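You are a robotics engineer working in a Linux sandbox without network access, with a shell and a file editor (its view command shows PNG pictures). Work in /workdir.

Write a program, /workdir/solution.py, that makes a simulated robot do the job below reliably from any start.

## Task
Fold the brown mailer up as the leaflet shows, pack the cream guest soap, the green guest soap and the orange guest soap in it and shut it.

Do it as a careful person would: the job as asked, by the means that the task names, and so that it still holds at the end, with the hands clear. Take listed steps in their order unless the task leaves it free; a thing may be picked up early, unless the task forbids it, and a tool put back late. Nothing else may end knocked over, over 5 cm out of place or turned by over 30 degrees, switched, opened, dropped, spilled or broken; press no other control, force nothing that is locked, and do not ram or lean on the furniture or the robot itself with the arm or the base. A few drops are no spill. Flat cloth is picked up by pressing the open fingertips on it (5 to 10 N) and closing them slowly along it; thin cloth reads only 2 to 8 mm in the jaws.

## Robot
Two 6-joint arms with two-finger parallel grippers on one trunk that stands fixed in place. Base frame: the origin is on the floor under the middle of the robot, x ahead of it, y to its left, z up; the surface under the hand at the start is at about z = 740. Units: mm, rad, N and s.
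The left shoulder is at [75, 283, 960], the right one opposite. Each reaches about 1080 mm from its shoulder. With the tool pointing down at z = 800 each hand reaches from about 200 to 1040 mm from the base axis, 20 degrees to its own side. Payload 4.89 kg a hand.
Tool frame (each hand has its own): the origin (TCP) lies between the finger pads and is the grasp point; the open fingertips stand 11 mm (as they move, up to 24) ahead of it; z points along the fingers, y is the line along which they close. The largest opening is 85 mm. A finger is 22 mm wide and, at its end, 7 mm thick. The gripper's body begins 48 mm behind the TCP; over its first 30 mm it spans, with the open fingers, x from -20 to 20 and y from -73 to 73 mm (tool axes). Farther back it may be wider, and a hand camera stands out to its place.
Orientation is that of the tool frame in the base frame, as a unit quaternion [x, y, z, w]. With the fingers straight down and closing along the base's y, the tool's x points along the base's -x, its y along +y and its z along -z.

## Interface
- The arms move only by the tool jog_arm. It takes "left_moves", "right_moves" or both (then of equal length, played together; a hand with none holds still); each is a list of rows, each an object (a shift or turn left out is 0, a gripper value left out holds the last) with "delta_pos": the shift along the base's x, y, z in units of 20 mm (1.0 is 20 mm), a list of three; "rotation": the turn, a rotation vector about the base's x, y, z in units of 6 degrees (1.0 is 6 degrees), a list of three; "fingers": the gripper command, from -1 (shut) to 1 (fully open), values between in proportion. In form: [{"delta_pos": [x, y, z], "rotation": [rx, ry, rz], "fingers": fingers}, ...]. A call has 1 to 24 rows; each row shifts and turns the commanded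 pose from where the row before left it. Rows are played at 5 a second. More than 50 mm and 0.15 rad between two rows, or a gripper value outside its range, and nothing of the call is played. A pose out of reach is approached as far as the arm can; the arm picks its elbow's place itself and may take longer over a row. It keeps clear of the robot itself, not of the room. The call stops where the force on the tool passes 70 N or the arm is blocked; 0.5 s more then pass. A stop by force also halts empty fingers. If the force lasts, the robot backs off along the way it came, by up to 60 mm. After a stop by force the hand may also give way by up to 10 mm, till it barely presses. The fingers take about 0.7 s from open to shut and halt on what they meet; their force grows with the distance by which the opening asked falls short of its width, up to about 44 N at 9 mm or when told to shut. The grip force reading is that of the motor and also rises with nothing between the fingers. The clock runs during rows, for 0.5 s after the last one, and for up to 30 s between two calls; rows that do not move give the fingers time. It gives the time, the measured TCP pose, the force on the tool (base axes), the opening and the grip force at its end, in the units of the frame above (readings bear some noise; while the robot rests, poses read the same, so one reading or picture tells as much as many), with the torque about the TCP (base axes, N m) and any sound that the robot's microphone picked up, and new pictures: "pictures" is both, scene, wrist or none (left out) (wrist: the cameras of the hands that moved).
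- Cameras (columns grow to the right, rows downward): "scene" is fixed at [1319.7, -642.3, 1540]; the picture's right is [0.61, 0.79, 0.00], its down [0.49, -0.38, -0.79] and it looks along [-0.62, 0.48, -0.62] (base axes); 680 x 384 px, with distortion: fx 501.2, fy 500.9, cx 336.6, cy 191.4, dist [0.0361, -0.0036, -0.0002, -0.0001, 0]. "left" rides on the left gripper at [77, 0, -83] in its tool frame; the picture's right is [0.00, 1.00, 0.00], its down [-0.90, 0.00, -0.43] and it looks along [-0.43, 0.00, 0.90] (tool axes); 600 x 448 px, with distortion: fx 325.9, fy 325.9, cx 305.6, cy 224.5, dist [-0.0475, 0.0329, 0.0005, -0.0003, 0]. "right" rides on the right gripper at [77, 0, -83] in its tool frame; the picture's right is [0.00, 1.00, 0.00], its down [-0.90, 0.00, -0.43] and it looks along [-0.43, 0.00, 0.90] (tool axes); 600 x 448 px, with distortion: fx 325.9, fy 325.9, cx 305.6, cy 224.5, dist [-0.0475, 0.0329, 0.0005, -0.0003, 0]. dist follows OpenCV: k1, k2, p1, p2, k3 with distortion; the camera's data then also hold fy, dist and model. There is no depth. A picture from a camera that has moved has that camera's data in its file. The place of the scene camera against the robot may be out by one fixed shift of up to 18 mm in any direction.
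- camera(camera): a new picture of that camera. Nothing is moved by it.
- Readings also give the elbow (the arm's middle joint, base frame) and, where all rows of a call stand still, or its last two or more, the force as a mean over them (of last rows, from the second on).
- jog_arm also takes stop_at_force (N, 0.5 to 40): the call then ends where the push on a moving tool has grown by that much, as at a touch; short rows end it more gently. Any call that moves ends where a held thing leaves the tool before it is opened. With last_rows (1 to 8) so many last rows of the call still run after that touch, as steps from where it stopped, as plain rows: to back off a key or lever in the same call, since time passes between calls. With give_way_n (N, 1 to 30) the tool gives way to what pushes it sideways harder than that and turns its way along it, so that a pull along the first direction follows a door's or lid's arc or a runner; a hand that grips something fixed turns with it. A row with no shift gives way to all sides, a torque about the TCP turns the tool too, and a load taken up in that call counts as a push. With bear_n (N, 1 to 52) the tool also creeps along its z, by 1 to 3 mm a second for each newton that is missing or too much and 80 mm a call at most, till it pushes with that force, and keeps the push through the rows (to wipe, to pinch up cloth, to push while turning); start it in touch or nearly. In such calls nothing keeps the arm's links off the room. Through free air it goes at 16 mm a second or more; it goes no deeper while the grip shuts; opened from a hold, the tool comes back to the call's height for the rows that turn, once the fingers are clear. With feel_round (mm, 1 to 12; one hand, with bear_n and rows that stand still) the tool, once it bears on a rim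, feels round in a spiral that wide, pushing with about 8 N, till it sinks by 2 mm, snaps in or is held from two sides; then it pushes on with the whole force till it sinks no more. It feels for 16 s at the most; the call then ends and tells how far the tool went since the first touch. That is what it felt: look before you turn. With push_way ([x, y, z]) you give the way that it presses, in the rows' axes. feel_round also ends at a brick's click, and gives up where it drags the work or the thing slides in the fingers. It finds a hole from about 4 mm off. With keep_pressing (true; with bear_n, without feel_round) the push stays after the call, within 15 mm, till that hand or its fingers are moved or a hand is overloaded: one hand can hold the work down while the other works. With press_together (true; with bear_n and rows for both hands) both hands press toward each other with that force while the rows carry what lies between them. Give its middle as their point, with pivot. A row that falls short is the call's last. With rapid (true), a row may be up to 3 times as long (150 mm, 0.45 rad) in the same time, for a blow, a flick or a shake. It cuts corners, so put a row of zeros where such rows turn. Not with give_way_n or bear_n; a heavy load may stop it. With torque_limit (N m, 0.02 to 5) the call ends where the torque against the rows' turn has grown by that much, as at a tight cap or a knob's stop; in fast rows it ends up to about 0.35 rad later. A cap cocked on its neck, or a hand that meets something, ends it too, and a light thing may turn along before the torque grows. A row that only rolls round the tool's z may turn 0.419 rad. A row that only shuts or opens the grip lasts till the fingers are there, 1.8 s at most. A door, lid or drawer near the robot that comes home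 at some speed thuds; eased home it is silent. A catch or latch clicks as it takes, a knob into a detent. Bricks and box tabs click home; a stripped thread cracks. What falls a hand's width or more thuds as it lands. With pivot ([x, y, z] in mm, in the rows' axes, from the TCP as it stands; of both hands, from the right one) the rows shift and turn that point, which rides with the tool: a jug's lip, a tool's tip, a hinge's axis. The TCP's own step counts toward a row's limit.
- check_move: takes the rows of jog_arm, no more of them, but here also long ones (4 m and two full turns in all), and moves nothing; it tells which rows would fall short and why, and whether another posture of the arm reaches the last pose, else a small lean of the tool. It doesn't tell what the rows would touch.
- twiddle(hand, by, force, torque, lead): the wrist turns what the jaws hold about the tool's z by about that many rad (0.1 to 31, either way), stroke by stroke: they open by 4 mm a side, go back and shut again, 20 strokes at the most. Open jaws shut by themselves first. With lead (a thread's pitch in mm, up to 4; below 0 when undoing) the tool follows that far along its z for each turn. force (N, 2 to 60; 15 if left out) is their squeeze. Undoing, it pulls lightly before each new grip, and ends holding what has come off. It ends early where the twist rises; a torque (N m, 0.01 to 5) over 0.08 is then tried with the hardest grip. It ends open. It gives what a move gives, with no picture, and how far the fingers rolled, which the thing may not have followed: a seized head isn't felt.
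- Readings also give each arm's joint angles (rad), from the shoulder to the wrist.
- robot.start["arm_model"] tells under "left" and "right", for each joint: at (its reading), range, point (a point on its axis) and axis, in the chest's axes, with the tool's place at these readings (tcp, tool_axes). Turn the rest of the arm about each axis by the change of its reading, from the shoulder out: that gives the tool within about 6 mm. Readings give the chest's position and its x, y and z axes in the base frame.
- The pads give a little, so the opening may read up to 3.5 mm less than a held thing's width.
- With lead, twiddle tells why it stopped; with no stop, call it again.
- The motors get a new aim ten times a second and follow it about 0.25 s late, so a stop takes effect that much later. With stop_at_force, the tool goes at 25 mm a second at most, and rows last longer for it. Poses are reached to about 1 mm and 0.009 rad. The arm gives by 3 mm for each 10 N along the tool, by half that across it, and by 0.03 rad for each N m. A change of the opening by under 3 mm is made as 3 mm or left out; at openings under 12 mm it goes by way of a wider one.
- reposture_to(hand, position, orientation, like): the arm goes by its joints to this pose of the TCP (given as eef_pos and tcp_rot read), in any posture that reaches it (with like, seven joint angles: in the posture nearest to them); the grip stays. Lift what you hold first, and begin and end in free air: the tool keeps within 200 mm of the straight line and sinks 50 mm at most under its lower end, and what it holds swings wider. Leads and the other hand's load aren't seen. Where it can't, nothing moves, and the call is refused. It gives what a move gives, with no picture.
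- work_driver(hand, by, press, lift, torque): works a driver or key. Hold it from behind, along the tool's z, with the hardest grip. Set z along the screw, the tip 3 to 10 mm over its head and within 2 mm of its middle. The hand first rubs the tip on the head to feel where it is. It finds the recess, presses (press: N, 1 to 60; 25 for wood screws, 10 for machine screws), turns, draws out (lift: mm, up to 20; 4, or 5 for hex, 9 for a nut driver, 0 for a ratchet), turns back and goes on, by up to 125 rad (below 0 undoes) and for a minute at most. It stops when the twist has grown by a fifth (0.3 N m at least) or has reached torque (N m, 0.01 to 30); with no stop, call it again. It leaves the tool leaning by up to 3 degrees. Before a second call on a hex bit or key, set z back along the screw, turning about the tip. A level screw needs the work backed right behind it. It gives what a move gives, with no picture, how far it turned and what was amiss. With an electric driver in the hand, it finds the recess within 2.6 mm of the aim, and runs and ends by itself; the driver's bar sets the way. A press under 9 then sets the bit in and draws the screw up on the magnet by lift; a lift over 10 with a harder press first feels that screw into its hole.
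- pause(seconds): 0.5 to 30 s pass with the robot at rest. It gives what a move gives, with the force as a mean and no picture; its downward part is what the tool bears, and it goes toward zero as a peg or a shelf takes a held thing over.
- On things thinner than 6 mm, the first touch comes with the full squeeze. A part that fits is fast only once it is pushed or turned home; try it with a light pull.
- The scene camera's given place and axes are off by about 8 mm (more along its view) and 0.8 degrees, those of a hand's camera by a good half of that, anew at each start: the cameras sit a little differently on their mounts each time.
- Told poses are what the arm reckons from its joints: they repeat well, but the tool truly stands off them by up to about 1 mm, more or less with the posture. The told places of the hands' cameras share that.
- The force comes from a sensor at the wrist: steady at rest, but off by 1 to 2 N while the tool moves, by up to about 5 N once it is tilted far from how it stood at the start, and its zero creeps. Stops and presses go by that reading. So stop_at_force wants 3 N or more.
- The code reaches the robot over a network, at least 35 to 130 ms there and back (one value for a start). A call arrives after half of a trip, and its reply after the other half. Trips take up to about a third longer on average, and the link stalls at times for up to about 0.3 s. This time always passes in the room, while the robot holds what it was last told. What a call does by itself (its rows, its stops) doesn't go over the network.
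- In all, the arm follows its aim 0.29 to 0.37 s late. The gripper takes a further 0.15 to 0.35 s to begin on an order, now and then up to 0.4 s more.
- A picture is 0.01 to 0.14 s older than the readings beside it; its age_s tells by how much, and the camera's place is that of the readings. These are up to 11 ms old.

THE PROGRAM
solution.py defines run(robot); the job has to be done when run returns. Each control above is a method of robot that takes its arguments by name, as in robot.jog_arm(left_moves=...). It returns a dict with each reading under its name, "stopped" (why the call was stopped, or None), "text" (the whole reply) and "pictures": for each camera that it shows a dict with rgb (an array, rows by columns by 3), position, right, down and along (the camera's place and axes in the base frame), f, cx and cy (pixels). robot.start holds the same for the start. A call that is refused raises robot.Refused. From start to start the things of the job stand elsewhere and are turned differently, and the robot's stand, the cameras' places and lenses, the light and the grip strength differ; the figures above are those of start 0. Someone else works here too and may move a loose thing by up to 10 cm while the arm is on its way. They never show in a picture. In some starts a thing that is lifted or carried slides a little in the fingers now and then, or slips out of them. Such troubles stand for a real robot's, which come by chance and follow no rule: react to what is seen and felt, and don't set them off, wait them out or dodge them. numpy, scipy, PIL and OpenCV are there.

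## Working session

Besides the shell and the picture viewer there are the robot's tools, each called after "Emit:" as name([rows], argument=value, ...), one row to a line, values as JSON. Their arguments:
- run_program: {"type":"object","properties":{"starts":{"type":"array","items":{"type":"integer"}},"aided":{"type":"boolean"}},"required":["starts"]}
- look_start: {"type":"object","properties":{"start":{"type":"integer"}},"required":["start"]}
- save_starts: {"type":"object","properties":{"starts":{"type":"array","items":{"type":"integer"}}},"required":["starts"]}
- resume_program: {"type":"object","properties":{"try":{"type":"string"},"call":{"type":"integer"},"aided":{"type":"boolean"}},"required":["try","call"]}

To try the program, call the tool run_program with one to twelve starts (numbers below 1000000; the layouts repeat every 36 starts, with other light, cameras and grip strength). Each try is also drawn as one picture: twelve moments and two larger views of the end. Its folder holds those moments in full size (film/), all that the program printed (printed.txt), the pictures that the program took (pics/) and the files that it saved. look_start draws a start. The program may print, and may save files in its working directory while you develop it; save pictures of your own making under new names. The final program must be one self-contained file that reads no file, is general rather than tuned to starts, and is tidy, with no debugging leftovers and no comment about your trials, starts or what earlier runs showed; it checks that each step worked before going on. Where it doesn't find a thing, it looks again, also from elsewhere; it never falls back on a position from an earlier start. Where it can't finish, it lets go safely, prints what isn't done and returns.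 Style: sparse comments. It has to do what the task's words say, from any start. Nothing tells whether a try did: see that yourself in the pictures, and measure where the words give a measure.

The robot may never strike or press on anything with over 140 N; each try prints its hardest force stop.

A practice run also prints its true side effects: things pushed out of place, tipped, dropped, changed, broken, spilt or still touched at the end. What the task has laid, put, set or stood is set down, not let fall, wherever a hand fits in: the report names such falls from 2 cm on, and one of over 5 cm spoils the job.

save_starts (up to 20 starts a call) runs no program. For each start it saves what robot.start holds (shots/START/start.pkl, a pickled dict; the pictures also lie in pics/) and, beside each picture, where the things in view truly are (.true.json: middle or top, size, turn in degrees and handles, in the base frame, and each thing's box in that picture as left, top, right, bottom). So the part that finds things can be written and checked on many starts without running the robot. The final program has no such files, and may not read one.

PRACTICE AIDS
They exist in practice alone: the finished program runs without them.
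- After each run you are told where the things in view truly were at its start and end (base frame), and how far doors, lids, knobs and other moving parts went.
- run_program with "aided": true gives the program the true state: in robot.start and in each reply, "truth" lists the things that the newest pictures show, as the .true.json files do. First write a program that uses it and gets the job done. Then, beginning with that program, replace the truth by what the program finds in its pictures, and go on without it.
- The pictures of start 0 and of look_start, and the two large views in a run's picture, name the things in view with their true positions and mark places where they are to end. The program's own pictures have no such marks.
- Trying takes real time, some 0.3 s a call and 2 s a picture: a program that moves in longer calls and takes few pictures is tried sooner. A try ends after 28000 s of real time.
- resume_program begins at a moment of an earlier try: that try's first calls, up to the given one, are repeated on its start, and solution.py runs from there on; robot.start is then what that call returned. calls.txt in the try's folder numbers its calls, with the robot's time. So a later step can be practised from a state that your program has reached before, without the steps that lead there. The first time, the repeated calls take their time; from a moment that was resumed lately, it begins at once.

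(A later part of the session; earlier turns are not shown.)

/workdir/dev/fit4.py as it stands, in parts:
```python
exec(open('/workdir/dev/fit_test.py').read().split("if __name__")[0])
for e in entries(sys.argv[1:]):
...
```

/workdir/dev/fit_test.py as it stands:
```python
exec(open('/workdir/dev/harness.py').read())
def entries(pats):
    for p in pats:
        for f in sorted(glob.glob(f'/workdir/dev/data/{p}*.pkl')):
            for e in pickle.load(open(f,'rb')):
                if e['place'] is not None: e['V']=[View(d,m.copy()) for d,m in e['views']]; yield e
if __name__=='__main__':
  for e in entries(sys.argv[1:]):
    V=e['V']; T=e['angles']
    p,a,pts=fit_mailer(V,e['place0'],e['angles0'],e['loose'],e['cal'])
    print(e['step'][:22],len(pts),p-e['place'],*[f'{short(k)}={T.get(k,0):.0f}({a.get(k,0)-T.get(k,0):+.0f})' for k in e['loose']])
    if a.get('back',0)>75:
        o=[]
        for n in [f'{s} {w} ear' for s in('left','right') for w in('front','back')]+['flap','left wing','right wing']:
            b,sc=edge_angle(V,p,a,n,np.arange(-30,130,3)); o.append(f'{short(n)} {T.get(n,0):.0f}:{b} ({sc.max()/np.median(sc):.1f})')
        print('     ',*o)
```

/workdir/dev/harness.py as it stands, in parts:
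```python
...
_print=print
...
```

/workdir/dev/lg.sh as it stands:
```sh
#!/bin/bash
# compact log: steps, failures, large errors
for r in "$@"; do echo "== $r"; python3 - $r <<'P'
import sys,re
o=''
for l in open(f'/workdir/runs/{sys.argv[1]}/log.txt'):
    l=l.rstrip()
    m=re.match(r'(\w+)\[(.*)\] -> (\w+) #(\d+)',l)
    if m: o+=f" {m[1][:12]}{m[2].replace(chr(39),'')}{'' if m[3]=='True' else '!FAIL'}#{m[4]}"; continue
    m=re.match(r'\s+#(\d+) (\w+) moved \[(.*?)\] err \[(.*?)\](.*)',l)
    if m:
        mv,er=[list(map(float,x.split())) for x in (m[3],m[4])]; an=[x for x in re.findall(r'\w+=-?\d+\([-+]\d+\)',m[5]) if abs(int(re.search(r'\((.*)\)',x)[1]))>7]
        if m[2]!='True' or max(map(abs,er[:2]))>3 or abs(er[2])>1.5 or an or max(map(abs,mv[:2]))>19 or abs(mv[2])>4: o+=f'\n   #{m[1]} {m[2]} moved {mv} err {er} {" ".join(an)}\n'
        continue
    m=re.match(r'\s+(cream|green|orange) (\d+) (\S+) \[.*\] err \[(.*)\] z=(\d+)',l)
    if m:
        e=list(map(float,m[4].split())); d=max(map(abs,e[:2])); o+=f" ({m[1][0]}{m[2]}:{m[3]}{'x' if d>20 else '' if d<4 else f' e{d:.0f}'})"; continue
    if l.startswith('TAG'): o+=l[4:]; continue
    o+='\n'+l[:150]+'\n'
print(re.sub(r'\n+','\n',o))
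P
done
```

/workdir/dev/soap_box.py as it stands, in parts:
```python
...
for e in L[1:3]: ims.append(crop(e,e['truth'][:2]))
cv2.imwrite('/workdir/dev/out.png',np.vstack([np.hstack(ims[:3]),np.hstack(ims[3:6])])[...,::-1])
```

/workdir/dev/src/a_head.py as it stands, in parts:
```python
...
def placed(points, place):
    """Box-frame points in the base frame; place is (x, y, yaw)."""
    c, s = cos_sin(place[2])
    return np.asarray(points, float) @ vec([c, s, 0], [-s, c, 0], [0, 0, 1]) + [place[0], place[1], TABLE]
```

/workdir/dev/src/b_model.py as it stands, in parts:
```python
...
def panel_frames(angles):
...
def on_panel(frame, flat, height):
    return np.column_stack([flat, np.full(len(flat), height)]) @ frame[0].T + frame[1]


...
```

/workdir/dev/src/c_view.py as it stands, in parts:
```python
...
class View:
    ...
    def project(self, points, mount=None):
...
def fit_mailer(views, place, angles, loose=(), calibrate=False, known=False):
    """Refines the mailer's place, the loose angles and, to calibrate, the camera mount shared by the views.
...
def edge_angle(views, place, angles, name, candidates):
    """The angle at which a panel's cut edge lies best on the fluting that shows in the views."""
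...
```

Emit:
run_program(starts=[37,49,58,71,50,51,59,69], aided=true)

```text
start 37: the program ran to its end; ended at 507 s after 194 calls; force stops 1, the hardest at 70 N; side effects: none; picture: runs/061_start37/film.png
truly, at the start (base frame, mm): brown mailer middle [740.0, -60.0, 741.0], turned 90.0 degrees; cream guest soap middle [869.0, 247.0, 755.0], turned 45.0 degrees; brown mailer inside top [736.0, -60.0, 743.0], turned 90.0 degrees; green guest soap middle [819.0, 301.0, 755.0], turned 40.0 degrees; orange guest soap middle [769.0, 355.0, 755.0], turned 44.0 degrees; brown mailer left outer wall middle [740.0, -185.0, 741.0], turned to -0.0 degrees (shut 90.0, open 0.0); brown mailer left back ear middle [658.0, -180.0, 741.0], turned to 0.0 degrees (shut 90.0, open 0.0); brown mailer left wall top middle [740.0, -215.0, 741.0], turned to 0.0 degrees (shut 90.0, open 0.0); brown mailer left inner wall middle [740.0, -244.0, 741.0], turned to 0.0 degrees (shut 90.0, open 0.0); brown mailer left front ear middle [822.0, -180.0, 741.0], turned to -0.0 degrees (shut 90.0, open 0.0); brown mailer left lid wing middle [574.0, -166.0, 741.0], turned to 0.0 degrees (shut 90.0, open 0.0); brown mailer back wall middle [657.0, -60.0, 741.0], turned to -0.0 degrees (shut 90.0, open 0.0); brown mailer front wall middle [823.0, -60.0, 741.0], turned to 0.0 degrees (shut 90.0, open 0.0); brown mailer lid middle [576.0, -60.0, 741.0], turned to -0.0 degrees (shut 90.0, open 0.0); brown mailer tuck flap middle [498.0, -60.0, 741.0], turned to -0.0 degrees (shut 90.0, open 0.0); brown mailer right back ear middle [658.0, 60.0, 741.0], turned to 0.0 degrees (shut 90.0, open 0.0)
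truly, at the end (base frame, mm): brown mailer middle [372.0, 249.0, 741.0], turned 91.0 degrees; cream guest soap middle [869.0, 247.0, 755.0], turned 45.0 degrees; brown mailer inside top [368.0, 249.0, 743.0], turned 91.0 degrees; green guest soap middle [819.0, 301.0, 755.0], turned 40.0 degrees; orange guest soap middle [769.0, 355.0, 755.0], turned 44.0 degrees; brown mailer right front ear middle [436.0, 369.0, 766.0], turned to -11.3 degrees (shut 90.0, open 0.0); brown mailer right inner wall middle [370.0, 433.0, 742.0], turned to 0.6 degrees (shut 90.0, open 0.0); brown mailer right lid wing middle [301.0, 354.0, 850.0], turned to -1.0 degrees (shut 90.0, open 0.0); brown mailer right wall top middle [370.0, 404.0, 742.0], turned to -0.6 degrees (shut 90.0, open 0.0); brown mailer right outer wall middle [371.0, 374.0, 742.0], turned to 0.7 degrees (shut 90.0, open 0.0); brown mailer right back ear middle [305.0, 367.0, 766.0], turned to -11.2 degrees (shut 90.0, open 0.0); brown mailer tuck flap middle [307.0, 248.0, 925.0], turned to 25.3 degrees (shut 90.0, open 0.0); brown mailer left lid wing middle [304.0, 142.0, 850.0], turned to 0.6 degrees (shut 90.0, open 0.0); brown mailer left inner wall middle [374.0, 65.0, 742.0], turned to -0.0 degrees (shut 90.0, open 0.0); brown mailer lid middle [303.0, 248.0, 849.0], turned to 4.4 degrees (shut 90.0, open 0.0); brown mailer front wall middle [432.0, 250.0, 767.0], turned to 81.6 degrees (shut 90.0, open 0.0)
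truly, parts that move: brown mailer left outer wall turns from 90 (shut) to 0 (open) degrees: -0 at the start, -0 to 0.6 on the way, 0.4 at the end; brown mailer left back ear turns from 90 (shut) to 0 (open) degrees: 0 at the start, -27.2 to 156.4 on the way, 92.7 at the end; brown mailer left wall top turns from 90 (shut) to 0 (open) degrees: 0 at the start, 0 to 0 on the way, 0 at the end; brown mailer left inner wall turns from 90 (shut) to 0 (open) degrees: 0 at the start, 0 to 0 on the way, -0 at the end; brown mailer left front ear turns from 90 (shut) to 0 (open) degrees: -0 at the start, -26.6 to 141.5 on the way, 83.4 at the end; brown mailer left lid wing turns from 90 (shut) to 0 (open) degrees: 0 at the start, 0 to 0.6 on the way, 0.6 at the end; brown mailer back wall turns from 90 (shut) to 0 (open) degrees: -0 at the start, -0.1 to 147.4 on the way, 81 at the end; brown mailer front wall turns from 90 (shut) to 0 (open) degrees: 0 at the start, 0 to 145.8 on the way, 81.6 at the end
TROUBLE folding the right ears in it did not come out right in four attempts

start 49: the program ran to its end; ended at 950 s after 377 calls; force stops 0; side effects: none; picture: runs/061_start49/film.png
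truly, at the start (base frame, mm): brown mailer middle [740.0, -110.0, 741.0], turned 90.0 degrees; cream guest soap middle [709.0, 342.0, 755.0], turned -132.0 degrees; brown mailer inside top [736.0, -110.0, 743.0], turned 90.0 degrees; green guest soap middle [762.0, 291.0, 755.0], turned -137.0 degrees; orange guest soap middle [815.0, 239.0, 755.0], turned -133.0 degrees; brown mailer left back ear middle [658.0, -230.0, 741.0], turned to 0.0 degrees (shut 90.0, open 0.0); brown mailer left outer wall middle [740.0, -235.0, 741.0], turned to -0.0 degrees (shut 90.0, open 0.0); brown mailer left wall top middle [740.0, -265.0, 741.0], turned to 0.0 degrees (shut 90.0, open 0.0); brown mailer left lid wing middle [574.0, -216.0, 741.0], turned to 0.0 degrees (shut 90.0, open 0.0); brown mailer left inner wall middle [740.0, -294.0, 741.0], turned to 0.0 degrees (shut 90.0, open 0.0); brown mailer back wall middle [657.0, -110.0, 741.0], turned to -0.0 degrees (shut 90.0, open 0.0); guest soap tray middle [762.0, 291.0, 746.0], turned -134.0 degrees; brown mailer lid middle [576.0, -110.0, 741.0], turned to -0.0 degrees (shut 90.0, open 0.0); brown mailer left front ear middle [822.0, -230.0, 741.0], turned to -0.0 degrees (shut 90.0, open 0.0); brown mailer right lid wing middle [574.0, -4.0, 741.0], turned to 0.0 degrees (shut 90.0, open 0.0); brown mailer right inner wall middle [740.0, 74.0, 741.0], turned to 0.0 degrees (shut 90.0, open 0.0)
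truly, at the end (base frame, mm): brown mailer middle [433.0, 17.0, 741.0], turned 91.0 degrees; cream guest soap middle [433.0, -36.0, 754.0], turned -178.0 degrees; brown mailer inside top [429.0, 17.0, 743.0], turned 91.0 degrees; green guest soap middle [429.0, 69.0, 754.0], turned -179.0 degrees; orange guest soap middle [431.0, 16.0, 754.0], turned -178.0 degrees; mailer leaflet middle [445.0, -545.0, 873.0], turned 93.0 degrees; brown mailer left wall top middle [435.0, -78.0, 794.0], turned to 92.1 degrees (shut 90.0, open 0.0); brown mailer left outer wall middle [435.0, -81.0, 768.0], turned to 89.5 degrees (shut 90.0, open 0.0); brown mailer left lid wing middle [434.0, -70.0, 773.0], turned to 88.8 degrees (shut 90.0, open 0.0); brown mailer left inner wall middle [435.0, -74.0, 768.0], turned to 87.1 degrees (shut 90.0, open 0.0); brown mailer lid middle [432.0, 17.0, 792.0], turned to 91.3 degrees (shut 90.0, open 0.0)
truly, parts that move: brown mailer left back ear turns from 90 (shut) to 0 (open) degrees: 0 at the start, -31.3 to 152 on the way, 89.5 at the end; brown mailer left outer wall turns from 90 (shut) to 0 (open) degrees: -0 at the start, -0.1 to 90.5 on the way, 89.5 at the end; brown mailer left wall top turns from 90 (shut) to 0 (open) degrees: 0 at the start, -2.3 to 93.7 on the way, 92.1 at the end; brown mailer left lid wing turns from 90 (shut) to 0 (open) degrees: 0 at the start, -0.7 to 146.2 on the way, 88.8 at the end; brown mailer left inner wall turns from 90 (shut) to 0 (open) degrees: 0 at the start, 0 to 109.5 on the way, 87.1 at the end; brown mailer back wall turns from 90 (shut) to 0 (open) degrees: -0 at the start, -0.1 to 149 on the way, 91.1 at the end; brown mailer lid turns from 90 (shut) to 0 (open) degrees: -0 at the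 start, -1.5 to 91.3 on the way, 91.3 at the end; brown mailer left front ear turns from 90 (shut) to 0 (open) degrees: -0 at the start, -27.6 to 146.1 on the way, 89.5 at the end
DONE

start 58: the program ran to its end; ended at 957 s after 386 calls; force stops 0; side effects: none; picture: runs/061_start58/film.png
truly, at the start (base frame, mm): brown mailer middle [740.0, -60.0, 741.0], turned 90.0 degrees; cream guest soap middle [708.0, 251.0, 755.0], turned -21.0 degrees; brown mailer inside top [736.0, -60.0, 743.0], turned 90.0 degrees; green guest soap middle [737.0, 319.0, 755.0], turned -26.0 degrees; orange guest soap middle [766.0, 387.0, 755.0], turned -22.0 degrees; brown mailer left wall top middle [740.0, -215.0, 741.0], turned to 0.0 degrees (shut 90.0, open 0.0); brown mailer left inner wall middle [740.0, -244.0, 741.0], turned to 0.0 degrees (shut 90.0, open 0.0); brown mailer left back ear middle [658.0, -180.0, 741.0], turned to 0.0 degrees (shut 90.0, open 0.0); brown mailer left outer wall middle [740.0, -185.0, 741.0], turned to -0.0 degrees (shut 90.0, open 0.0); brown mailer left lid wing middle [574.0, -166.0, 741.0], turned to 0.0 degrees (shut 90.0, open 0.0); brown mailer left front ear middle [822.0, -180.0, 741.0], turned to -0.0 degrees (shut 90.0, open 0.0); brown mailer back wall middle [657.0, -60.0, 741.0], turned to -0.0 degrees (shut 90.0, open 0.0); guest soap tray middle [737.0, 319.0, 746.0], turned -23.0 degrees; brown mailer lid middle [576.0, -60.0, 741.0], turned to -0.0 degrees (shut 90.0, open 0.0); brown mailer front wall middle [823.0, -60.0, 741.0], turned to 0.0 degrees (shut 90.0, open 0.0); brown mailer tuck flap middle [498.0, -60.0, 741.0], turned to -0.0 degrees (shut 90.0, open 0.0)
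truly, at the end (base frame, mm): brown mailer middle [431.0, 40.0, 741.0], turned 89.0 degrees; cream guest soap middle [425.0, -13.0, 754.0], turned 179.0 degrees; brown mailer inside top [427.0, 40.0, 743.0], turned 89.0 degrees; green guest soap middle [431.0, 89.0, 754.0], turned 179.0 degrees; orange guest soap middle [432.0, 34.0, 754.0], turned -180.0 degrees; mailer leaflet middle [469.0, -492.0, 873.0], turned 90.0 degrees; brown mailer left wall top middle [430.0, -55.0, 794.0], turned to 93.2 degrees (shut 90.0, open 0.0); brown mailer left outer wall middle [430.0, -58.0, 768.0], turned to 89.5 degrees (shut 90.0, open 0.0); brown mailer left lid wing middle [430.0, -47.0, 773.0], turned to 88.8 degrees (shut 90.0, open 0.0); brown mailer left inner wall middle [430.0, -51.0, 768.0], turned to 86.0 degrees (shut 90.0, open 0.0); guest soap tray middle [738.0, 320.0, 746.0], turned -23.0 degrees; brown mailer lid middle [430.0, 40.0, 792.0], turned to 91.3 degrees (shut 90.0, open 0.0)
truly, parts that move: brown mailer left wall top turns from 90 (shut) to 0 (open) degrees: 0 at the start, -2.3 to 94 on the way, 93.2 at the end; brown mailer left inner wall turns from 90 (shut) to 0 (open) degrees: 0 at the start, 0 to 109.8 on the way, 86 at the end; brown mailer left back ear turns from 90 (shut) to 0 (open) degrees: 0 at the start, -27.9 to 153.4 on the way, 89.5 at the end; brown mailer left outer wall turns from 90 (shut) to 0 (open) degrees: -0 at the start, -0.1 to 90.5 on the way, 89.5 at the end; brown mailer left lid wing turns from 90 (shut) to 0 (open) degrees: 0 at the start, -1.5 to 148.4 on the way, 88.8 at the end; brown mailer left front ear turns from 90 (shut) to 0 (open) degrees: -0 at the start, -27.9 to 145.5 on the way, 89.5 at the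 end; brown mailer back wall turns from 90 (shut) to 0 (open) degrees: -0 at the start, -0.1 to 148.1 on the way, 91.1 at the end; brown mailer lid turns from 90 (shut) to 0 (open) degrees: -0 at the start, -1.5 to 91.3 on the way, 91.3 at the end
DONE

start 71: the program ran to its end; ended at 998 s after 403 calls; force stops 0; side effects: none; picture: runs/061_start71/film.png
truly, at the start (base frame, mm): brown mailer middle [790.0, -60.0, 741.0], turned 90.0 degrees; cream guest soap middle [810.0, 281.0, 755.0], turned -118.0 degrees; brown mailer inside top [786.0, -60.0, 743.0], turned 90.0 degrees; green guest soap middle [874.0, 244.0, 755.0], turned -123.0 degrees; orange guest soap middle [938.0, 207.0, 755.0], turned -119.0 degrees; brown mailer tuck flap middle [548.0, -60.0, 741.0], turned to -0.0 degrees (shut 90.0, open 0.0); brown mailer left lid wing middle [624.0, -166.0, 741.0], turned to 0.0 degrees (shut 90.0, open 0.0); brown mailer lid middle [626.0, -60.0, 741.0], turned to -0.0 degrees (shut 90.0, open 0.0); brown mailer left back ear middle [708.0, -180.0, 741.0], turned to 0.0 degrees (shut 90.0, open 0.0); brown mailer back wall middle [707.0, -60.0, 741.0], turned to -0.0 degrees (shut 90.0, open 0.0); brown mailer right lid wing middle [624.0, 46.0, 741.0], turned to 0.0 degrees (shut 90.0, open 0.0); brown mailer right back ear middle [708.0, 59.0, 741.0], turned to 0.0 degrees (shut 90.0, open 0.0); brown mailer left outer wall middle [790.0, -185.0, 741.0], turned to -0.0 degrees (shut 90.0, open 0.0); guest soap tray middle [874.0, 244.0, 746.0], turned -120.0 degrees; brown mailer left wall top middle [790.0, -215.0, 741.0], turned to 0.0 degrees (shut 90.0, open 0.0); brown mailer left inner wall middle [790.0, -244.0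, 741.0], turned to 0.0 degrees (shut 90.0, open 0.0)
truly, at the end (base frame, mm): brown mailer middle [448.0, 68.0, 741.0], turned 90.0 degrees; cream guest soap middle [447.0, 15.0, 754.0], turned -180.0 degrees; brown mailer inside top [444.0, 68.0, 743.0], turned 90.0 degrees; green guest soap middle [446.0, 120.0, 754.0], turned 179.0 degrees; orange guest soap middle [445.0, 67.0, 754.0], turned -178.0 degrees; mailer leaflet middle [479.0, -468.0, 873.0], turned 89.0 degrees; brown mailer left wall top middle [448.0, -27.0, 794.0], turned to 90.7 degrees (shut 90.0, open 0.0); brown mailer left outer wall middle [448.0, -30.0, 768.0], turned to 89.5 degrees (shut 90.0, open 0.0); brown mailer left lid wing middle [448.0, -19.0, 773.0], turned to 88.8 degrees (shut 90.0, open 0.0); brown mailer left inner wall middle [448.0, -23.0, 768.0], turned to 88.5 degrees (shut 90.0, open 0.0); brown mailer lid middle [447.0, 68.0, 792.0], turned to 91.4 degrees (shut 90.0, open 0.0); brown mailer right wall top middle [448.0, 164.0, 795.0], turned to 82.9 degrees (shut 90.0, open 0.0)
truly, parts that move: brown mailer tuck flap turns from 90 (shut) to 0 (open) degrees: -0 at the start, -0 to 106 on the way, 88 at the end; brown mailer left lid wing turns from 90 (shut) to 0 (open) degrees: 0 at the start, -1.5 to 147.6 on the way, 88.8 at the end; brown mailer lid turns from 90 (shut) to 0 (open) degrees: -0 at the start, -1.4 to 91.4 on the way, 91.4 at the end; brown mailer left back ear turns from 90 (shut) to 0 (open) degrees: 0 at the start, -27.8 to 151.1 on the way, 89.5 at the end; brown mailer back wall turns from 90 (shut) to 0 (open) degrees: -0 at the start, -0.1 to 148 on the way, 91 at the end; brown mailer right lid wing turns from 90 (shut) to 0 (open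) degrees: 0 at the start, -13.8 to 146.5 on the way, 88.8 at the end; brown mailer right back ear turns from 90 (shut) to 0 (open) degrees: 0 at the start, -27.8 to 151.9 on the way, 89.5 at the end; brown mailer left outer wall turns from 90 (shut) to 0 (open) degrees: -0 at the start, -0.1 to 90.5 on the way, 89.5 at the end
DONE

start 50: the program crashed; ended at 421 s after 380 calls; force stops 0; side effects: parcel is still touched; parcel flap is still touched; picture: runs/061_start50/film.png
truly, at the start (base frame, mm): brown mailer middle [790.0, -210.0, 741.0], turned 90.0 degrees; cream guest soap middle [622.0, 70.0, 755.0], turned -27.0 degrees; brown mailer inside top [786.0, -210.0, 743.0], turned 90.0 degrees; green guest soap middle [658.0, 135.0, 755.0], turned -32.0 degrees; orange guest soap middle [694.0, 200.0, 755.0], turned -28.0 degrees; brown mailer left back ear middle [708.0, -330.0, 741.0], turned to 0.0 degrees (shut 90.0, open 0.0); brown mailer left inner wall middle [790.0, -394.0, 741.0], turned to 0.0 degrees (shut 90.0, open 0.0); brown mailer left wall top middle [790.0, -365.0, 741.0], turned to 0.0 degrees (shut 90.0, open 0.0); brown mailer left lid wing middle [624.0, -316.0, 741.0], turned to 0.0 degrees (shut 90.0, open 0.0); brown mailer left outer wall middle [790.0, -335.0, 741.0], turned to -0.0 degrees (shut 90.0, open 0.0); guest soap tray middle [658.0, 135.0, 746.0], turned -29.0 degrees; mailer leaflet middle [540.0, -640.0, 873.0], turned 90.0 degrees; brown mailer back wall middle [707.0, -210.0, 741.0], turned to -0.0 degrees (shut 90.0, open 0.0); brown mailer left front ear middle [872.0, -330.0, 741.0], turned to -0.0 degrees (shut 90.0, open 0.0); brown mailer lid middle [625.0, -210.0, 741.0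], turned to -0.0 degrees (shut 90.0, open 0.0); brown mailer tuck flap middle [548.0, -210.0, 741.0], turned to -0.0 degrees (shut 90.0, open 0.0)
truly, at the end (base frame, mm): brown mailer middle [534.0, -203.0, 741.0], turned 89.0 degrees; cream guest soap middle [622.0, 70.0, 755.0], turned -27.0 degrees; brown mailer inside top [530.0, -202.0, 743.0], turned 89.0 degrees; green guest soap middle [658.0, 135.0, 755.0], turned -32.0 degrees; orange guest soap middle [694.0, 200.0, 755.0], turned -28.0 degrees; brown mailer tuck flap middle [306.0, -197.0, 768.0], turned to 65.4 degrees (shut 90.0, open 0.0); brown mailer right outer wall middle [537.0, -78.0, 742.0], turned to 0.3 degrees (shut 90.0, open 0.0); brown mailer right wall top middle [538.0, -48.0, 742.0], turned to -0.0 degrees (shut 90.0, open 0.0); brown mailer right front ear middle [618.0, -85.0, 742.0], turned to 0.1 degrees (shut 90.0, open 0.0); brown mailer lid middle [370.0, -199.0, 744.0], turned to 1.7 degrees (shut 90.0, open 0.0); brown mailer right back ear middle [455.0, -81.0, 742.0], turned to 0.3 degrees (shut 90.0, open 0.0); brown mailer right inner wall middle [538.0, -18.0, 742.0], turned to -0.0 degrees (shut 90.0, open 0.0); brown mailer front wall middle [617.0, -204.0, 742.0], turned to 0.2 degrees (shut 90.0, open 0.0); brown mailer right lid wing middle [371.0, -93.0, 744.0], turned to 0.9 degrees (shut 90.0, open 0.0); brown mailer back wall middle [451.0, -201.0, 742.0], turned to 0.5 degrees (shut 90.0, open 0.0); brown mailer left lid wing middle [366.0, -305.0, 744.0], turned to 0.1 degrees (shut 90.0, open 0.0)
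truly, parts that move: brown mailer left back ear turns from 90 (shut) to 0 (open) degrees: 0 at the start, 0 to 0.6 on the way, 0.6 at the end; brown mailer left inner wall turns from 90 (shut) to 0 (open) degrees: 0 at the start, 0 to 0 on the way, 0 at the end; brown mailer left wall top turns from 90 (shut) to 0 (open) degrees: 0 at the start, 0 to 0 on the way, 0 at the end; brown mailer left lid wing turns from 90 (shut) to 0 (open) degrees: 0 at the start, 0 to 0.1 on the way, 0.1 at the end; brown mailer left outer wall turns from 90 (shut) to 0 (open) degrees: -0 at the start, -0.1 to 0.7 on the way, -0 at the end; brown mailer back wall turns from 90 (shut) to 0 (open) degrees: -0 at the start, -0 to 2.1 on the way, 0.5 at the end; brown mailer left front ear turns from 90 (shut) to 0 (open) degrees: -0 at the start, -0 to 0.7 on the way, 0.7 at the end; brown mailer lid turns from 90 (shut) to 0 (open) degrees: -0 at the start, -1.3 to 1.7 on the way, 1.7 at the end
v/src/e_hands.py", line 161, in resume
    return self.go(**ways, **options) if ways else True
           ~~~~~~~^^^^^^^^^^^^^^^^^^^
  File "/workdir/dev/src/e_hands.py", line 121, in go
    return self.play(todo, options, dict(step=step, carrying=carrying, jolts=jolts))
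           ~~~~~~~~~^^^^^^^^^^^^^^^^^^^^^^^^^^^^^^^^^^^^^^^^^^^^^^^^^^^^^^^^^^^^^^^^
  File "/workdir/dev/src/e_hands.py", line 127, in play
    self.reply = self.robot.jog_arm(**rows, **options)
                 ~~~~~~~~~~~~~~~~~~^^^^^^^^^^^^^^^^^^^
  File "<string>", line 37, in f
  File "<string>", line 31, in trace
    return array2string(a, max_line_width, precision, suppress_small, ' ', "")
    return _array2string(a, options, separator, prefix)
    return f(self, *args, **kwargs)
    format_function = _get_format_function(data, **options)
    return formatdict['float']()
           ~~~~~~~~~~~~~~~~~~~^^
    'float': lambda: FloatingFormat(
                     ~~~~~~~~~~~~~~^
        data, precision, floatmode, suppress, sign, legacy=legacy),
        ^^^^^^^^^^^^^^^^^^^^^^^^^^^^^^^^^^^^^^^^^^^^^^^^^^^^^^^^^^
    self.fillFormat(data)
    ~~~~~~~~~~~~~~~^^^^^^
    max_val = np.max(abs_non_zero)
RecursionError: maximum recursion depth exceeded

start 51: the program ran to its end; ended at 941 s after 374 calls; force stops 1, the hardest at 70 N; side effects: none; picture: runs/061_start51/film.png
truly, at the start (base frame, mm): brown mailer middle [840.0, -110.0, 741.0], turned 90.0 degrees; cream guest soap middle [855.0, 263.0, 755.0], turned -94.0 degrees; brown mailer inside top [836.0, -110.0, 743.0], turned 90.0 degrees; green guest soap middle [929.0, 255.0, 755.0], turned -99.0 degrees; orange guest soap middle [1003.0, 247.0, 755.0], turned -95.0 degrees; brown mailer tuck flap middle [598.0, -110.0, 741.0], turned to -0.0 degrees (shut 90.0, open 0.0); brown mailer lid middle [676.0, -110.0, 741.0], turned to -0.0 degrees (shut 90.0, open 0.0); brown mailer left lid wing middle [674.0, -216.0, 741.0], turned to 0.0 degrees (shut 90.0, open 0.0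); brown mailer right lid wing middle [674.0, -4.0, 741.0], turned to 0.0 degrees (shut 90.0, open 0.0); brown mailer back wall middle [757.0, -110.0, 741.0], turned to -0.0 degrees (shut 90.0, open 0.0); brown mailer left back ear middle [758.0, -230.0, 741.0], turned to 0.0 degrees (shut 90.0, open 0.0); brown mailer right back ear middle [758.0, 9.0, 741.0], turned to 0.0 degrees (shut 90.0, open 0.0); brown mailer left outer wall middle [840.0, -235.0, 741.0], turned to -0.0 degrees (shut 90.0, open 0.0); brown mailer left wall top middle [840.0, -265.0, 741.0], turned to 0.0 degrees (shut 90.0, open 0.0); brown mailer left inner wall middle [840.0, -294.0, 741.0], turned to 0.0 degrees (shut 90.0, open 0.0)
truly, at the end (base frame, mm): brown mailer middle [468.0, 10.0, 741.0], turned 92.0 degrees; cream guest soap middle [469.0, -46.0, 754.0], turned -179.0 degrees; brown mailer inside top [464.0, 9.0, 743.0], turned 92.0 degrees; green guest soap middle [464.0, 65.0, 754.0], turned -177.0 degrees; orange guest soap middle [466.0, 10.0, 754.0], turned -177.0 degrees; mailer leaflet middle [543.0, -553.0, 873.0], turned 89.0 degrees; brown mailer left wall top middle [471.0, -86.0, 794.0], turned to 92.1 degrees (shut 90.0, open 0.0); brown mailer left outer wall middle [471.0, -89.0, 768.0], turned to 89.5 degrees (shut 90.0, open 0.0); brown mailer left lid wing middle [471.0, -78.0, 773.0], turned to 88.8 degrees (shut 90.0, open 0.0); brown mailer left inner wall middle [471.0, -82.0, 768.0], turned to 87.1 degrees (shut 90.0, open 0.0); brown mailer lid middle [467.0, 10.0, 792.0], turned to 91.3 degrees (shut 90.0, open 0.0)
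truly, parts that move: brown mailer tuck flap turns from 90 (shut) to 0 (open) degrees: -0 at the start, -0 to 100.1 on the way, 88.2 at the end; brown mailer lid turns from 90 (shut) to 0 (open) degrees: -0 at the start, -1.4 to 91.3 on the way, 91.3 at the end; brown mailer left lid wing turns from 90 (shut) to 0 (open) degrees: 0 at the start, -1.3 to 147.3 on the way, 88.8 at the end; brown mailer right lid wing turns from 90 (shut) to 0 (open) degrees: 0 at the start, -15.5 to 144.5 on the way, 88.8 at the end; brown mailer back wall turns from 90 (shut) to 0 (open) degrees: -0 at the start, -0.1 to 148.1 on the way, 91.1 at the end; brown mailer left back ear turns from 90 (shut) to 0 (open) degrees: 0 at the start, -27.9 to 150.9 on the way, 89.5 at the end; brown mailer right back ear turns from 90 (shut) to 0 (open) degrees: 0 at the start, -27.9 to 152.9 on the way, 89.5 at the end; brown mailer left outer wall turns from 90 (shut) to 0 (open) degrees: -0 at the start, -0.1 to 90.5 on the way, 89.5 at the end
DONE

start 59: the program ran to its end; ended at 967 s after 377 calls; force stops 0; side effects: none; picture: runs/061_start59/film.png
truly, at the start (base frame, mm): brown mailer middle [840.0, -110.0, 741.0], turned 90.0 degrees; cream guest soap middle [869.0, 274.0, 755.0], turned -130.0 degrees; brown mailer inside top [836.0, -110.0, 743.0], turned 90.0 degrees; green guest soap middle [924.0, 225.0, 755.0], turned -135.0 degrees; orange guest soap middle [979.0, 175.0, 755.0], turned -131.0 degrees; brown mailer tuck flap middle [598.0, -110.0, 741.0], turned to -0.0 degrees (shut 90.0, open 0.0); brown mailer left lid wing middle [674.0, -216.0, 741.0], turned to 0.0 degrees (shut 90.0, open 0.0); brown mailer lid middle [676.0, -110.0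, 741.0], turned to -0.0 degrees (shut 90.0, open 0.0); brown mailer left back ear middle [758.0, -230.0, 741.0], turned to 0.0 degrees (shut 90.0, open 0.0); brown mailer back wall middle [757.0, -110.0, 741.0], turned to -0.0 degrees (shut 90.0, open 0.0); brown mailer right lid wing middle [674.0, -4.0, 741.0], turned to 0.0 degrees (shut 90.0, open 0.0); mailer leaflet middle [590.0, -540.0, 873.0], turned 90.0 degrees; brown mailer left outer wall middle [840.0, -235.0, 741.0], turned to -0.0 degrees (shut 90.0, open 0.0); brown mailer left wall top middle [840.0, -265.0, 741.0], turned to 0.0 degrees (shut 90.0, open 0.0); brown mailer right back ear middle [758.0, 9.0, 741.0], turned to 0.0 degrees (shut 90.0, open 0.0); brown mailer left inner wall middle [840.0, -294.0, 741.0], turned to 0.0 degrees (shut 90.0, open 0.0)
truly, at the end (base frame, mm): brown mailer middle [467.0, 9.0, 741.0], turned 93.0 degrees; cream guest soap middle [468.0, -43.0, 754.0], turned -176.0 degrees; brown mailer inside top [463.0, 9.0, 743.0], turned 93.0 degrees; green guest soap middle [461.0, 60.0, 754.0], turned -177.0 degrees; orange guest soap middle [464.0, 6.0, 754.0], turned -177.0 degrees; brown mailer left wall top middle [472.0, -86.0, 794.0], turned to 91.6 degrees (shut 90.0, open 0.0); mailer leaflet middle [590.0, -540.0, 873.0], turned 90.0 degrees; brown mailer left outer wall middle [472.0, -90.0, 768.0], turned to 89.5 degrees (shut 90.0, open 0.0); brown mailer left lid wing middle [471.0, -79.0, 773.0], turned to 88.8 degrees (shut 90.0, open 0.0); brown mailer left inner wall middle [472.0, -83.0, 768.0], turned to 87.6 degrees (shut 90.0, open 0.0); brown mailer lid middle [466.0, 9.0, 792.0], turned to 91.5 degrees (shut 90.0, open 0.0)
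truly, parts that move: brown mailer tuck flap turns from 90 (shut) to 0 (open) degrees: -0 at the start, -0 to 104.5 on the way, 88 at the end; brown mailer left lid wing turns from 90 (shut) to 0 (open) degrees: 0 at the start, -1.5 to 147.6 on the way, 88.8 at the end; brown mailer lid turns from 90 (shut) to 0 (open) degrees: -0 at the start, -3.3 to 91.5 on the way, 91.5 at the end; brown mailer left back ear turns from 90 (shut) to 0 (open) degrees: 0 at the start, -26.5 to 153.1 on the way, 89.5 at the end; brown mailer back wall turns from 90 (shut) to 0 (open) degrees: -0 at the start, -0.1 to 147.2 on the way, 90.9 at the end; brown mailer right lid wing turns from 90 (shut) to 0 (open) degrees: 0 at the start, -11.5 to 147.4 on the way, 88.8 at the end; brown mailer left outer wall turns from 90 (shut) to 0 (open) degrees: -0 at the start, -0.1 to 90.5 on the way, 89.5 at the end; brown mailer left wall top turns from 90 (shut) to 0 (open) degrees: 0 at the start, -2.3 to 93.4 on the way, 91.6 at the end
DONE

start 69: the program ran to its end; ended at 968 s after 388 calls; force stops 1, the hardest at 70 N; side effects: none; picture: runs/061_start69/film.png
truly, at the start (base frame, mm): brown mailer middle [892.0, -267.0, 741.0], turned 89.0 degrees; cream guest soap middle [958.0, 118.0, 755.0], turned 77.0 degrees; brown mailer inside top [888.0, -267.0, 743.0], turned 89.0 degrees; green guest soap middle [886.0, 137.0, 755.0], turned 72.0 degrees; orange guest soap middle [815.0, 156.0, 755.0], turned 76.0 degrees; brown mailer tuck flap middle [650.0, -264.0, 741.0], turned to -0.0 degrees (shut 90.0, open 0.0); brown mailer lid middle [728.0, -265.0, 741.0], turned to -0.0 degrees (shut 90.0, open 0.0); brown mailer right lid wing middle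 [728.0, -159.0, 741.0], turned to 0.0 degrees (shut 90.0, open 0.0); brown mailer left lid wing middle [725.0, -372.0, 741.0], turned to 0.0 degrees (shut 90.0, open 0.0); brown mailer back wall middle [809.0, -266.0, 741.0], turned to -0.0 degrees (shut 90.0, open 0.0); brown mailer right back ear middle [812.0, -147.0, 741.0], turned to 0.0 degrees (shut 90.0, open 0.0)
truly, at the end (base frame, mm): brown mailer middle [578.0, -5.0, 741.0], turned 91.0 degrees; cream guest soap middle [580.0, -56.0, 754.0], turned 3.0 degrees; brown mailer inside top [574.0, -5.0, 743.0], turned 91.0 degrees; green guest soap middle [575.0, 45.0, 754.0], turned -1.0 degrees; orange guest soap middle [579.0, -7.0, 754.0], turned -1.0 degrees; brown mailer left wall top middle [580.0, -100.0, 794.0], turned to 91.9 degrees (shut 90.0, open 0.0); brown mailer left outer wall middle [580.0, -103.0, 768.0], turned to 89.5 degrees (shut 90.0, open 0.0); brown mailer left lid wing middle [580.0, -92.0, 773.0], turned to 88.8 degrees (shut 90.0, open 0.0); brown mailer left inner wall middle [580.0, -96.0, 768.0], turned to 87.4 degrees (shut 90.0, open 0.0); brown mailer lid middle [577.0, -5.0, 792.0], turned to 91.5 degrees (shut 90.0, open 0.0)
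truly, parts that move: brown mailer tuck flap turns from 90 (shut) to 0 (open) degrees: -0 at the start, -0 to 99.9 on the way, 88 at the end; brown mailer lid turns from 90 (shut) to 0 (open) degrees: -0 at the start, -1.5 to 91.5 on the way, 91.5 at the end; brown mailer right lid wing turns from 90 (shut) to 0 (open) degrees: 0 at the start, -12.4 to 145.7 on the way, 88.8 at the end; brown mailer left lid wing turns from 90 (shut) to 0 (open) degrees: 0 at the start, -1.5 to 148.5 on the way, 88.8 at the end; brown mailer back wall turns from 90 (shut) to 0 (open) degrees: -0 at the start, -0.1 to 147.4 on the way, 90.9 at the end; brown mailer right back ear turns from 90 (shut) to 0 (open) degrees: 0 at the start, -27.2 to 153.3 on the way, 89.5 at the end; brown mailer left back ear turns from 90 (shut) to 0 (open) degrees: 0 at the start, -27.2 to 155.8 on the way, 89.5 at the end; brown mailer left outer wall turns from 90 (shut) to 0 (open) degrees: -0 at the start, -0.1 to 90.5 on the way, 89.5 at the end
DONE
```

```bash
cd /workdir; dev/lg.sh $(ls runs | grep "^061") | sed -E 's/ (survey|bring_blank|raise_back_w|raise_front_|square_back_|make_room|fold_ears-?1|fold_wing-?1)#[0-9]+//g; s/ \([cgo](70|240|130):[-0-9.]+x?\)//g' | cut -c1-170
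```

```text
== 061_start37
1798405952_6827_148
   STOP 129 stopped in row 20 (left hand): the force on the tool passed its limit at 70 N (the readings are from after the stop); the commanded pose i
 fold_ears-1!FAIL#146 fold_ears-1!FAIL#162 fold_ears-1!FAIL#178 fold_ears-1!FAIL#194
TROUBLE folding the right ears in it did not come out right in four attempts

== 061_start49
1798405952_6831_37
   #183 True moved [-0.1, -0.4, 0.0] err [7.7, 0.7, 0.0] 
 fold_side-1#184 fold_side1#259 packcream#279 packgreen#299 pack_betweenorange#321 shut_lid#377
DONE

== 061_start50
1798405951_6806_473
== 061_start51
1798405975_6847_499
   STOP 171 stopped in row 3 (left hand): the force on the tool passed its limit at 70 N (the readings are from after the stop); the commanded pose is
   #183 True moved [-2.3, 5.1, 0.3] err [-4.5, -1.1, -1.7] 
 fold_side-1#184 fold_side1#257
   STOP 270 stopped in row 9 (left hand): the force on the tool changed by as much as was asked; the commanded pose now lies on the row's line, as far
 packcream#277 packgreen#297 pack_betweenorange#319 shut_lid#374
DONE

== 061_start58
1798405976_6859_985 fold_side-1#185 fold_side1#258 packcream#288 packgreen#308 pack_betweenorange#330 shut_lid#386
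DONE

== 061_start59
1798405951_6818_967
   #181 True moved [1.3, 1.5, 0.2] err [-5.0, -0.6, -1.4] 
 fold_side-1#182 fold_side1#256 packcream#277 packgreen#298 pack_betweenorange#322 shut_lid#377
DONE

== 061_start69
1798405976_6863_683
   STOP 153 stopped in row 3 (left hand): the force on the tool passed its limit at 70 N (the readings are from after the stop); the commanded pose is
   #190 True moved [0.8, 1.9, 0.7] err [-4.9, 1.0, -1.7] 
 fold_side-1#191 fold_side1#267 packcream#288 packgreen#311 pack_betweenorange#333 shut_lid#388
DONE

== 061_start71
1798405973_6839_469 fold_ears-1!FAIL#140
   #199 True moved [0.7, 2.8, -0.0] err [-4.5, -1.4, -1.1] 
 fold_side-1#200 fold_side1#274 packcream#304 packgreen#325 pack_betweenorange#348 shut_lid#403
DONE
```

```bash
cd /workdir; for r in 51 69 71; do n=$(grep -n "shut_lid" runs/061_start$r/trace.txt | cut -d: -f1); sed -n "$((n+3)),$((n+11))p" runs/061_start$r/trace.txt | sed -E 's/ jog//; s/ l\[[^)]*\)//; s/ ([LR](front|back|outer|top|inner|wing)E?|back)=[-0-9]+//g; s/STOP[^|]*/STOP /' | grep -v " L\[" | cut -c1-140; grep -E "^  #" runs/061_start$r/log.txt | tail -2 | head -1 | cut -c1-100; done; echo; sed -n '28,36p' runs/061_start50/trace.txt | cut -c1-130; tail -1 runs/061_start50/trace.txt | cut -c1-130;  grep -E "^  #" runs/061_start37/log.txt | tail -6 | cut -c1-130
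```

```text
357 t=890 R[-47 0 229 -0 -0 -0] w0.0 F(-0 -0 1)  | flap=30 front=90 d=[-1.4  1.8  0. ]
358 t=893 R[1 1 170 -0 -0 -0] w0.0 F(-1 0 3)  | flap=76 lid=6 front=90 d=[-1.4  1.8  0. ]
359 t=896 R[-1 0 166 90 -0 0] w0.0 F(-0 -1 3)  | flap=80 lid=7 front=90 d=[-1.4  1.8  0. ]
360 t=898 R[-29 1 162 90 -0 -0] w55.1 F(1 -0 4)  | flap=79 lid=7 front=90 d=[-1.4  1.8  0. ]
361 t=904 R[24 1 64 90 6 -0] w57.2 F(3 -1 8)  | lid=75 flap=100 front=90 d=[-0.4  1.8  0. ]
362 t=906 R[35 1 66 90 4 0] w54.4 F(-1 0 1)  STOP | flap=99 lid=78 front=89 d=[-0.4  1.8  0. ]
364 t=911 R[52 0 52 90 0 -0] w54.7 F(-1 -0 6)  | front=89 flap=88 lid=91 d=[-0.4  1.8  0. ]
  #352 True moved [-1.7  2.8 -0.9] err [ 1.4 -1.8 -0. ] lid=-1(-1) | Rwing=86 
371 t=919 R[-47 0 230 0 0 -0] w0.0 F(-0 -0 -1)  | flap=29 front=90 d=[ 0.1  0.1 -0. ]
372 t=922 R[2 1 170 0 -0 0] w0.0 F(-0 -1 3)  | flap=77 lid=6 front=90 d=[ 0.1  0.1 -0. ]
373 t=925 R[-0 0 165 90 -0 0] w0.0 F(1 -1 3)  | flap=82 lid=7 front=90 d=[ 0.1  0.1 -0. ]
374 t=927 R[-28 -0 161 90 -0 -0] w54.8 F(1 0 3)  | flap=82 lid=6 front=90 d=[ 0.1  0.1 -0. ]
375 t=933 R[25 0 64 90 6 -0] w56.0 F(5 2 7)  | lid=76 flap=100 front=90 d=[ 0.1  0.1 -0. ]
376 t=934 R[37 0 66 90 3 0] w54.5 F(-1 -0 2)  STOP | flap=99 lid=78 front=90 d=[ 0.1 -0.9 -0. ]
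378 t=939 R[52 -0 52 90 0 -0] w54.8 F(-1 -0 6)  | front=90 flap=88 lid=92 d=[ 0.1 -0.9 -0. ]
  #366 True moved [-0.8  0.8 -1.2] err [-0.1 -0.1  0. ] lid=-1(+1) | Rwing=87 
386 t=950 R[-46 -1 230 -0 0 0] w0.0 F(1 0 0)  | flap=27 front=90 d=[ 0.2  1.3 -0.4]
387 t=953 R[2 -1 169 -0 -0 0] w0.0 F(1 2 3)  | flap=78 lid=6 front=90 d=[ 0.2  1.3 -0.4]
388 t=956 R[-1 -0 166 90 -0 0] w0.0 F(1 0 2)  | flap=80 lid=7 front=90 d=[ 0.2  1.3 -0.4]
389 t=958 R[-29 -0 162 90 -0 0] w55.7 F(1 0 2)  | flap=80 lid=6 front=90 d=[ 0.2  1.3 -0.4]
390 t=964 R[24 -1 65 90 6 -0] w58.0 F(4 1 6)  | lid=73 flap=106 front=90 d=[ 0.2  1.3 -0.4]
391 t=966 R[36 -1 67 90 3 -0] w54.3 F(1 1 -1)  STOP | flap=100 lid=77 front=90 d=[ 0.2  1.3 -0.4]
393 t=970 R[52 -0 52 90 0 -0] w54.7 F(1 -0 5)  | front=89 flap=88 lid=91 d=[ 0.2  1.3 -0.4]
  #381 True moved [-0.3  2.6 -1.4] err [-0.2 -1.3  0.4] lid=-1(+2) | Rwing=87 

33 jog t=62 L[-154 107 105 -45 -0 30] w0.0 F(0 -1 -0) r[-218 36 22 90 -0 -0] w2.7 F(-0 2 8)  | flap=90 d=[1.9 0.4 0.2]
34 jog t=67 L[-311 768 234 -60 0 0] w59.7 F(0 -1 0) r[-218 36 22 90 -0 -0] w2.7 F(-0 1 8)  | flap=90 d=[1.9 0.4 0.2]
35 jog t=72 l[-311 768 239 -60 0 0] w59.7 F(0 -1 0) R[-486 46 21 90 -0 -0] w2.7 F(2 1 2)  | flap=91 d=[-266.1   10.4    0.2]
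36 jog t=74 l[-311 768 239 -60 0 0] w59.7 F(0 -1 0) R[-486 46 21 90 -0 -0] w2.7 F(2 1 3)  | flap=91 d=[-266.1   10.4    0.2]
37 jog t=75 l[-41 757 239 -60 0 0] w59.7 F(0 -1 0) R[-219 35 17 90 0 0] w44.1 F(1 0 -1)  | flap=52 d=[14.  -3.7 -1. ]
38 jog t=76 l[-41 757 239 -60 0 0] w59.7 F(0 -1 1) R[-220 35 119 90 0 0] w44.1 F(0 -0 -1)  | flap=52 d=[14.  -3.7 -1. ]
39 jog t=80 l[-41 757 239 -60 0 0] w59.7 F(-0 -0 1) R[-41 -320 326 60 -0 -0] w60.0 F(1 0 0)  |  d=[14.  -3.7 -1. ]
40 jog t=86 L[-171 -0 281 0 0 -0] w82.8 F(-0 0 0) r[-41 -320 329 60 -0 -0] w60.0 F(1 0 -0)  | flap=52 d=[14.  -3.7 -1. ]
42 jog t=89 L[-95 39 289 -90 0 -0] w82.8 F(-0 -0 0) r[-41 -320 329 60 -0 -0] w60.0 F(1 -0 0)  | flap=52 d=[14.  -3.7 -1. ]
379 jog t=420 l[1 73 6 -90 25 21] w0.0 F(-3 -2 43) R[-227 15 28 90 -22 -0] w3.0 F(1 1 0)  | flap=65 lid=2 d=[ 0.7 -1.1 -0.3]
  #112 True moved [ 2.7 -0.3  1.5] err [ 0.4  0.4 -0.6] back=86(+3) front=86(+1) | RbackE=-11 flap=25 LbackE=-11 
  #123 True moved [-1.6  0.   0. ] err [ 0.8  0.8 -0.5] | back=79 front=86 
  #145 True moved [ 1.2 -0.8  1.5] err [ 0.4  1.8 -0.7] back=83(+5) front=82(+1) | RbackE=93 RfrontE=84 lid=4 
  #161 True moved [-0.4 -0.8  0.7] err [ 0.5  1.3 -0.8] back=81(+5) front=82(+1) |  
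  #177 True moved [-0.5 -1.3  0.8] err [ 0.3  1.4 -0.9] back=81(+5) front=82(+0) |  
  #193 True moved [-0.3 -1.4  0.9] err [ 0.1  1.6 -0.9] back=81(+5) front=82(+0) |  
```

```bash
cd /workdir; cat > dev/ear_view.py <<'E'
exec(open('/workdir/dev/fit_test.py').read().split("if __name__")[0])
ims=[]
for tag in sys.argv[1:]:
  for e in entries([tag]):
    if not e['step'].startswith('fold_ears'): continue
    V=e['V']; p,a,pts=fit_mailer(V,e['place0'],e['angles0'],e['loose']); v=V[0]
    im=np.asarray(v.data['rgb']).copy()
    for n in ('right front ear','right back ear'):
        b=edge_angle([v],p,a,n,np.arange(-30,125,3)); _print(n,b,e['angles'][n])
        for q in v.project(placed(on_panel(panel_frames({**a,n:b})[n],rim(PANELS[n][3],8)[0],1.5),p)): cv2.circle(im,tuple(q.astype(int)),1,(255,0,0),-1)
    ims.append(im); break
cv2.imwrite('/workdir/dev/out.png',np.hstack(ims)[...,::-1])
E
dev/py dev/ear_view.py 1798405952_6827 1798405973_6839
```

```text
right front ear 87 83.5
right back ear -15 92.7
right front ear 87 84.4
right back ear 0 89.3
```

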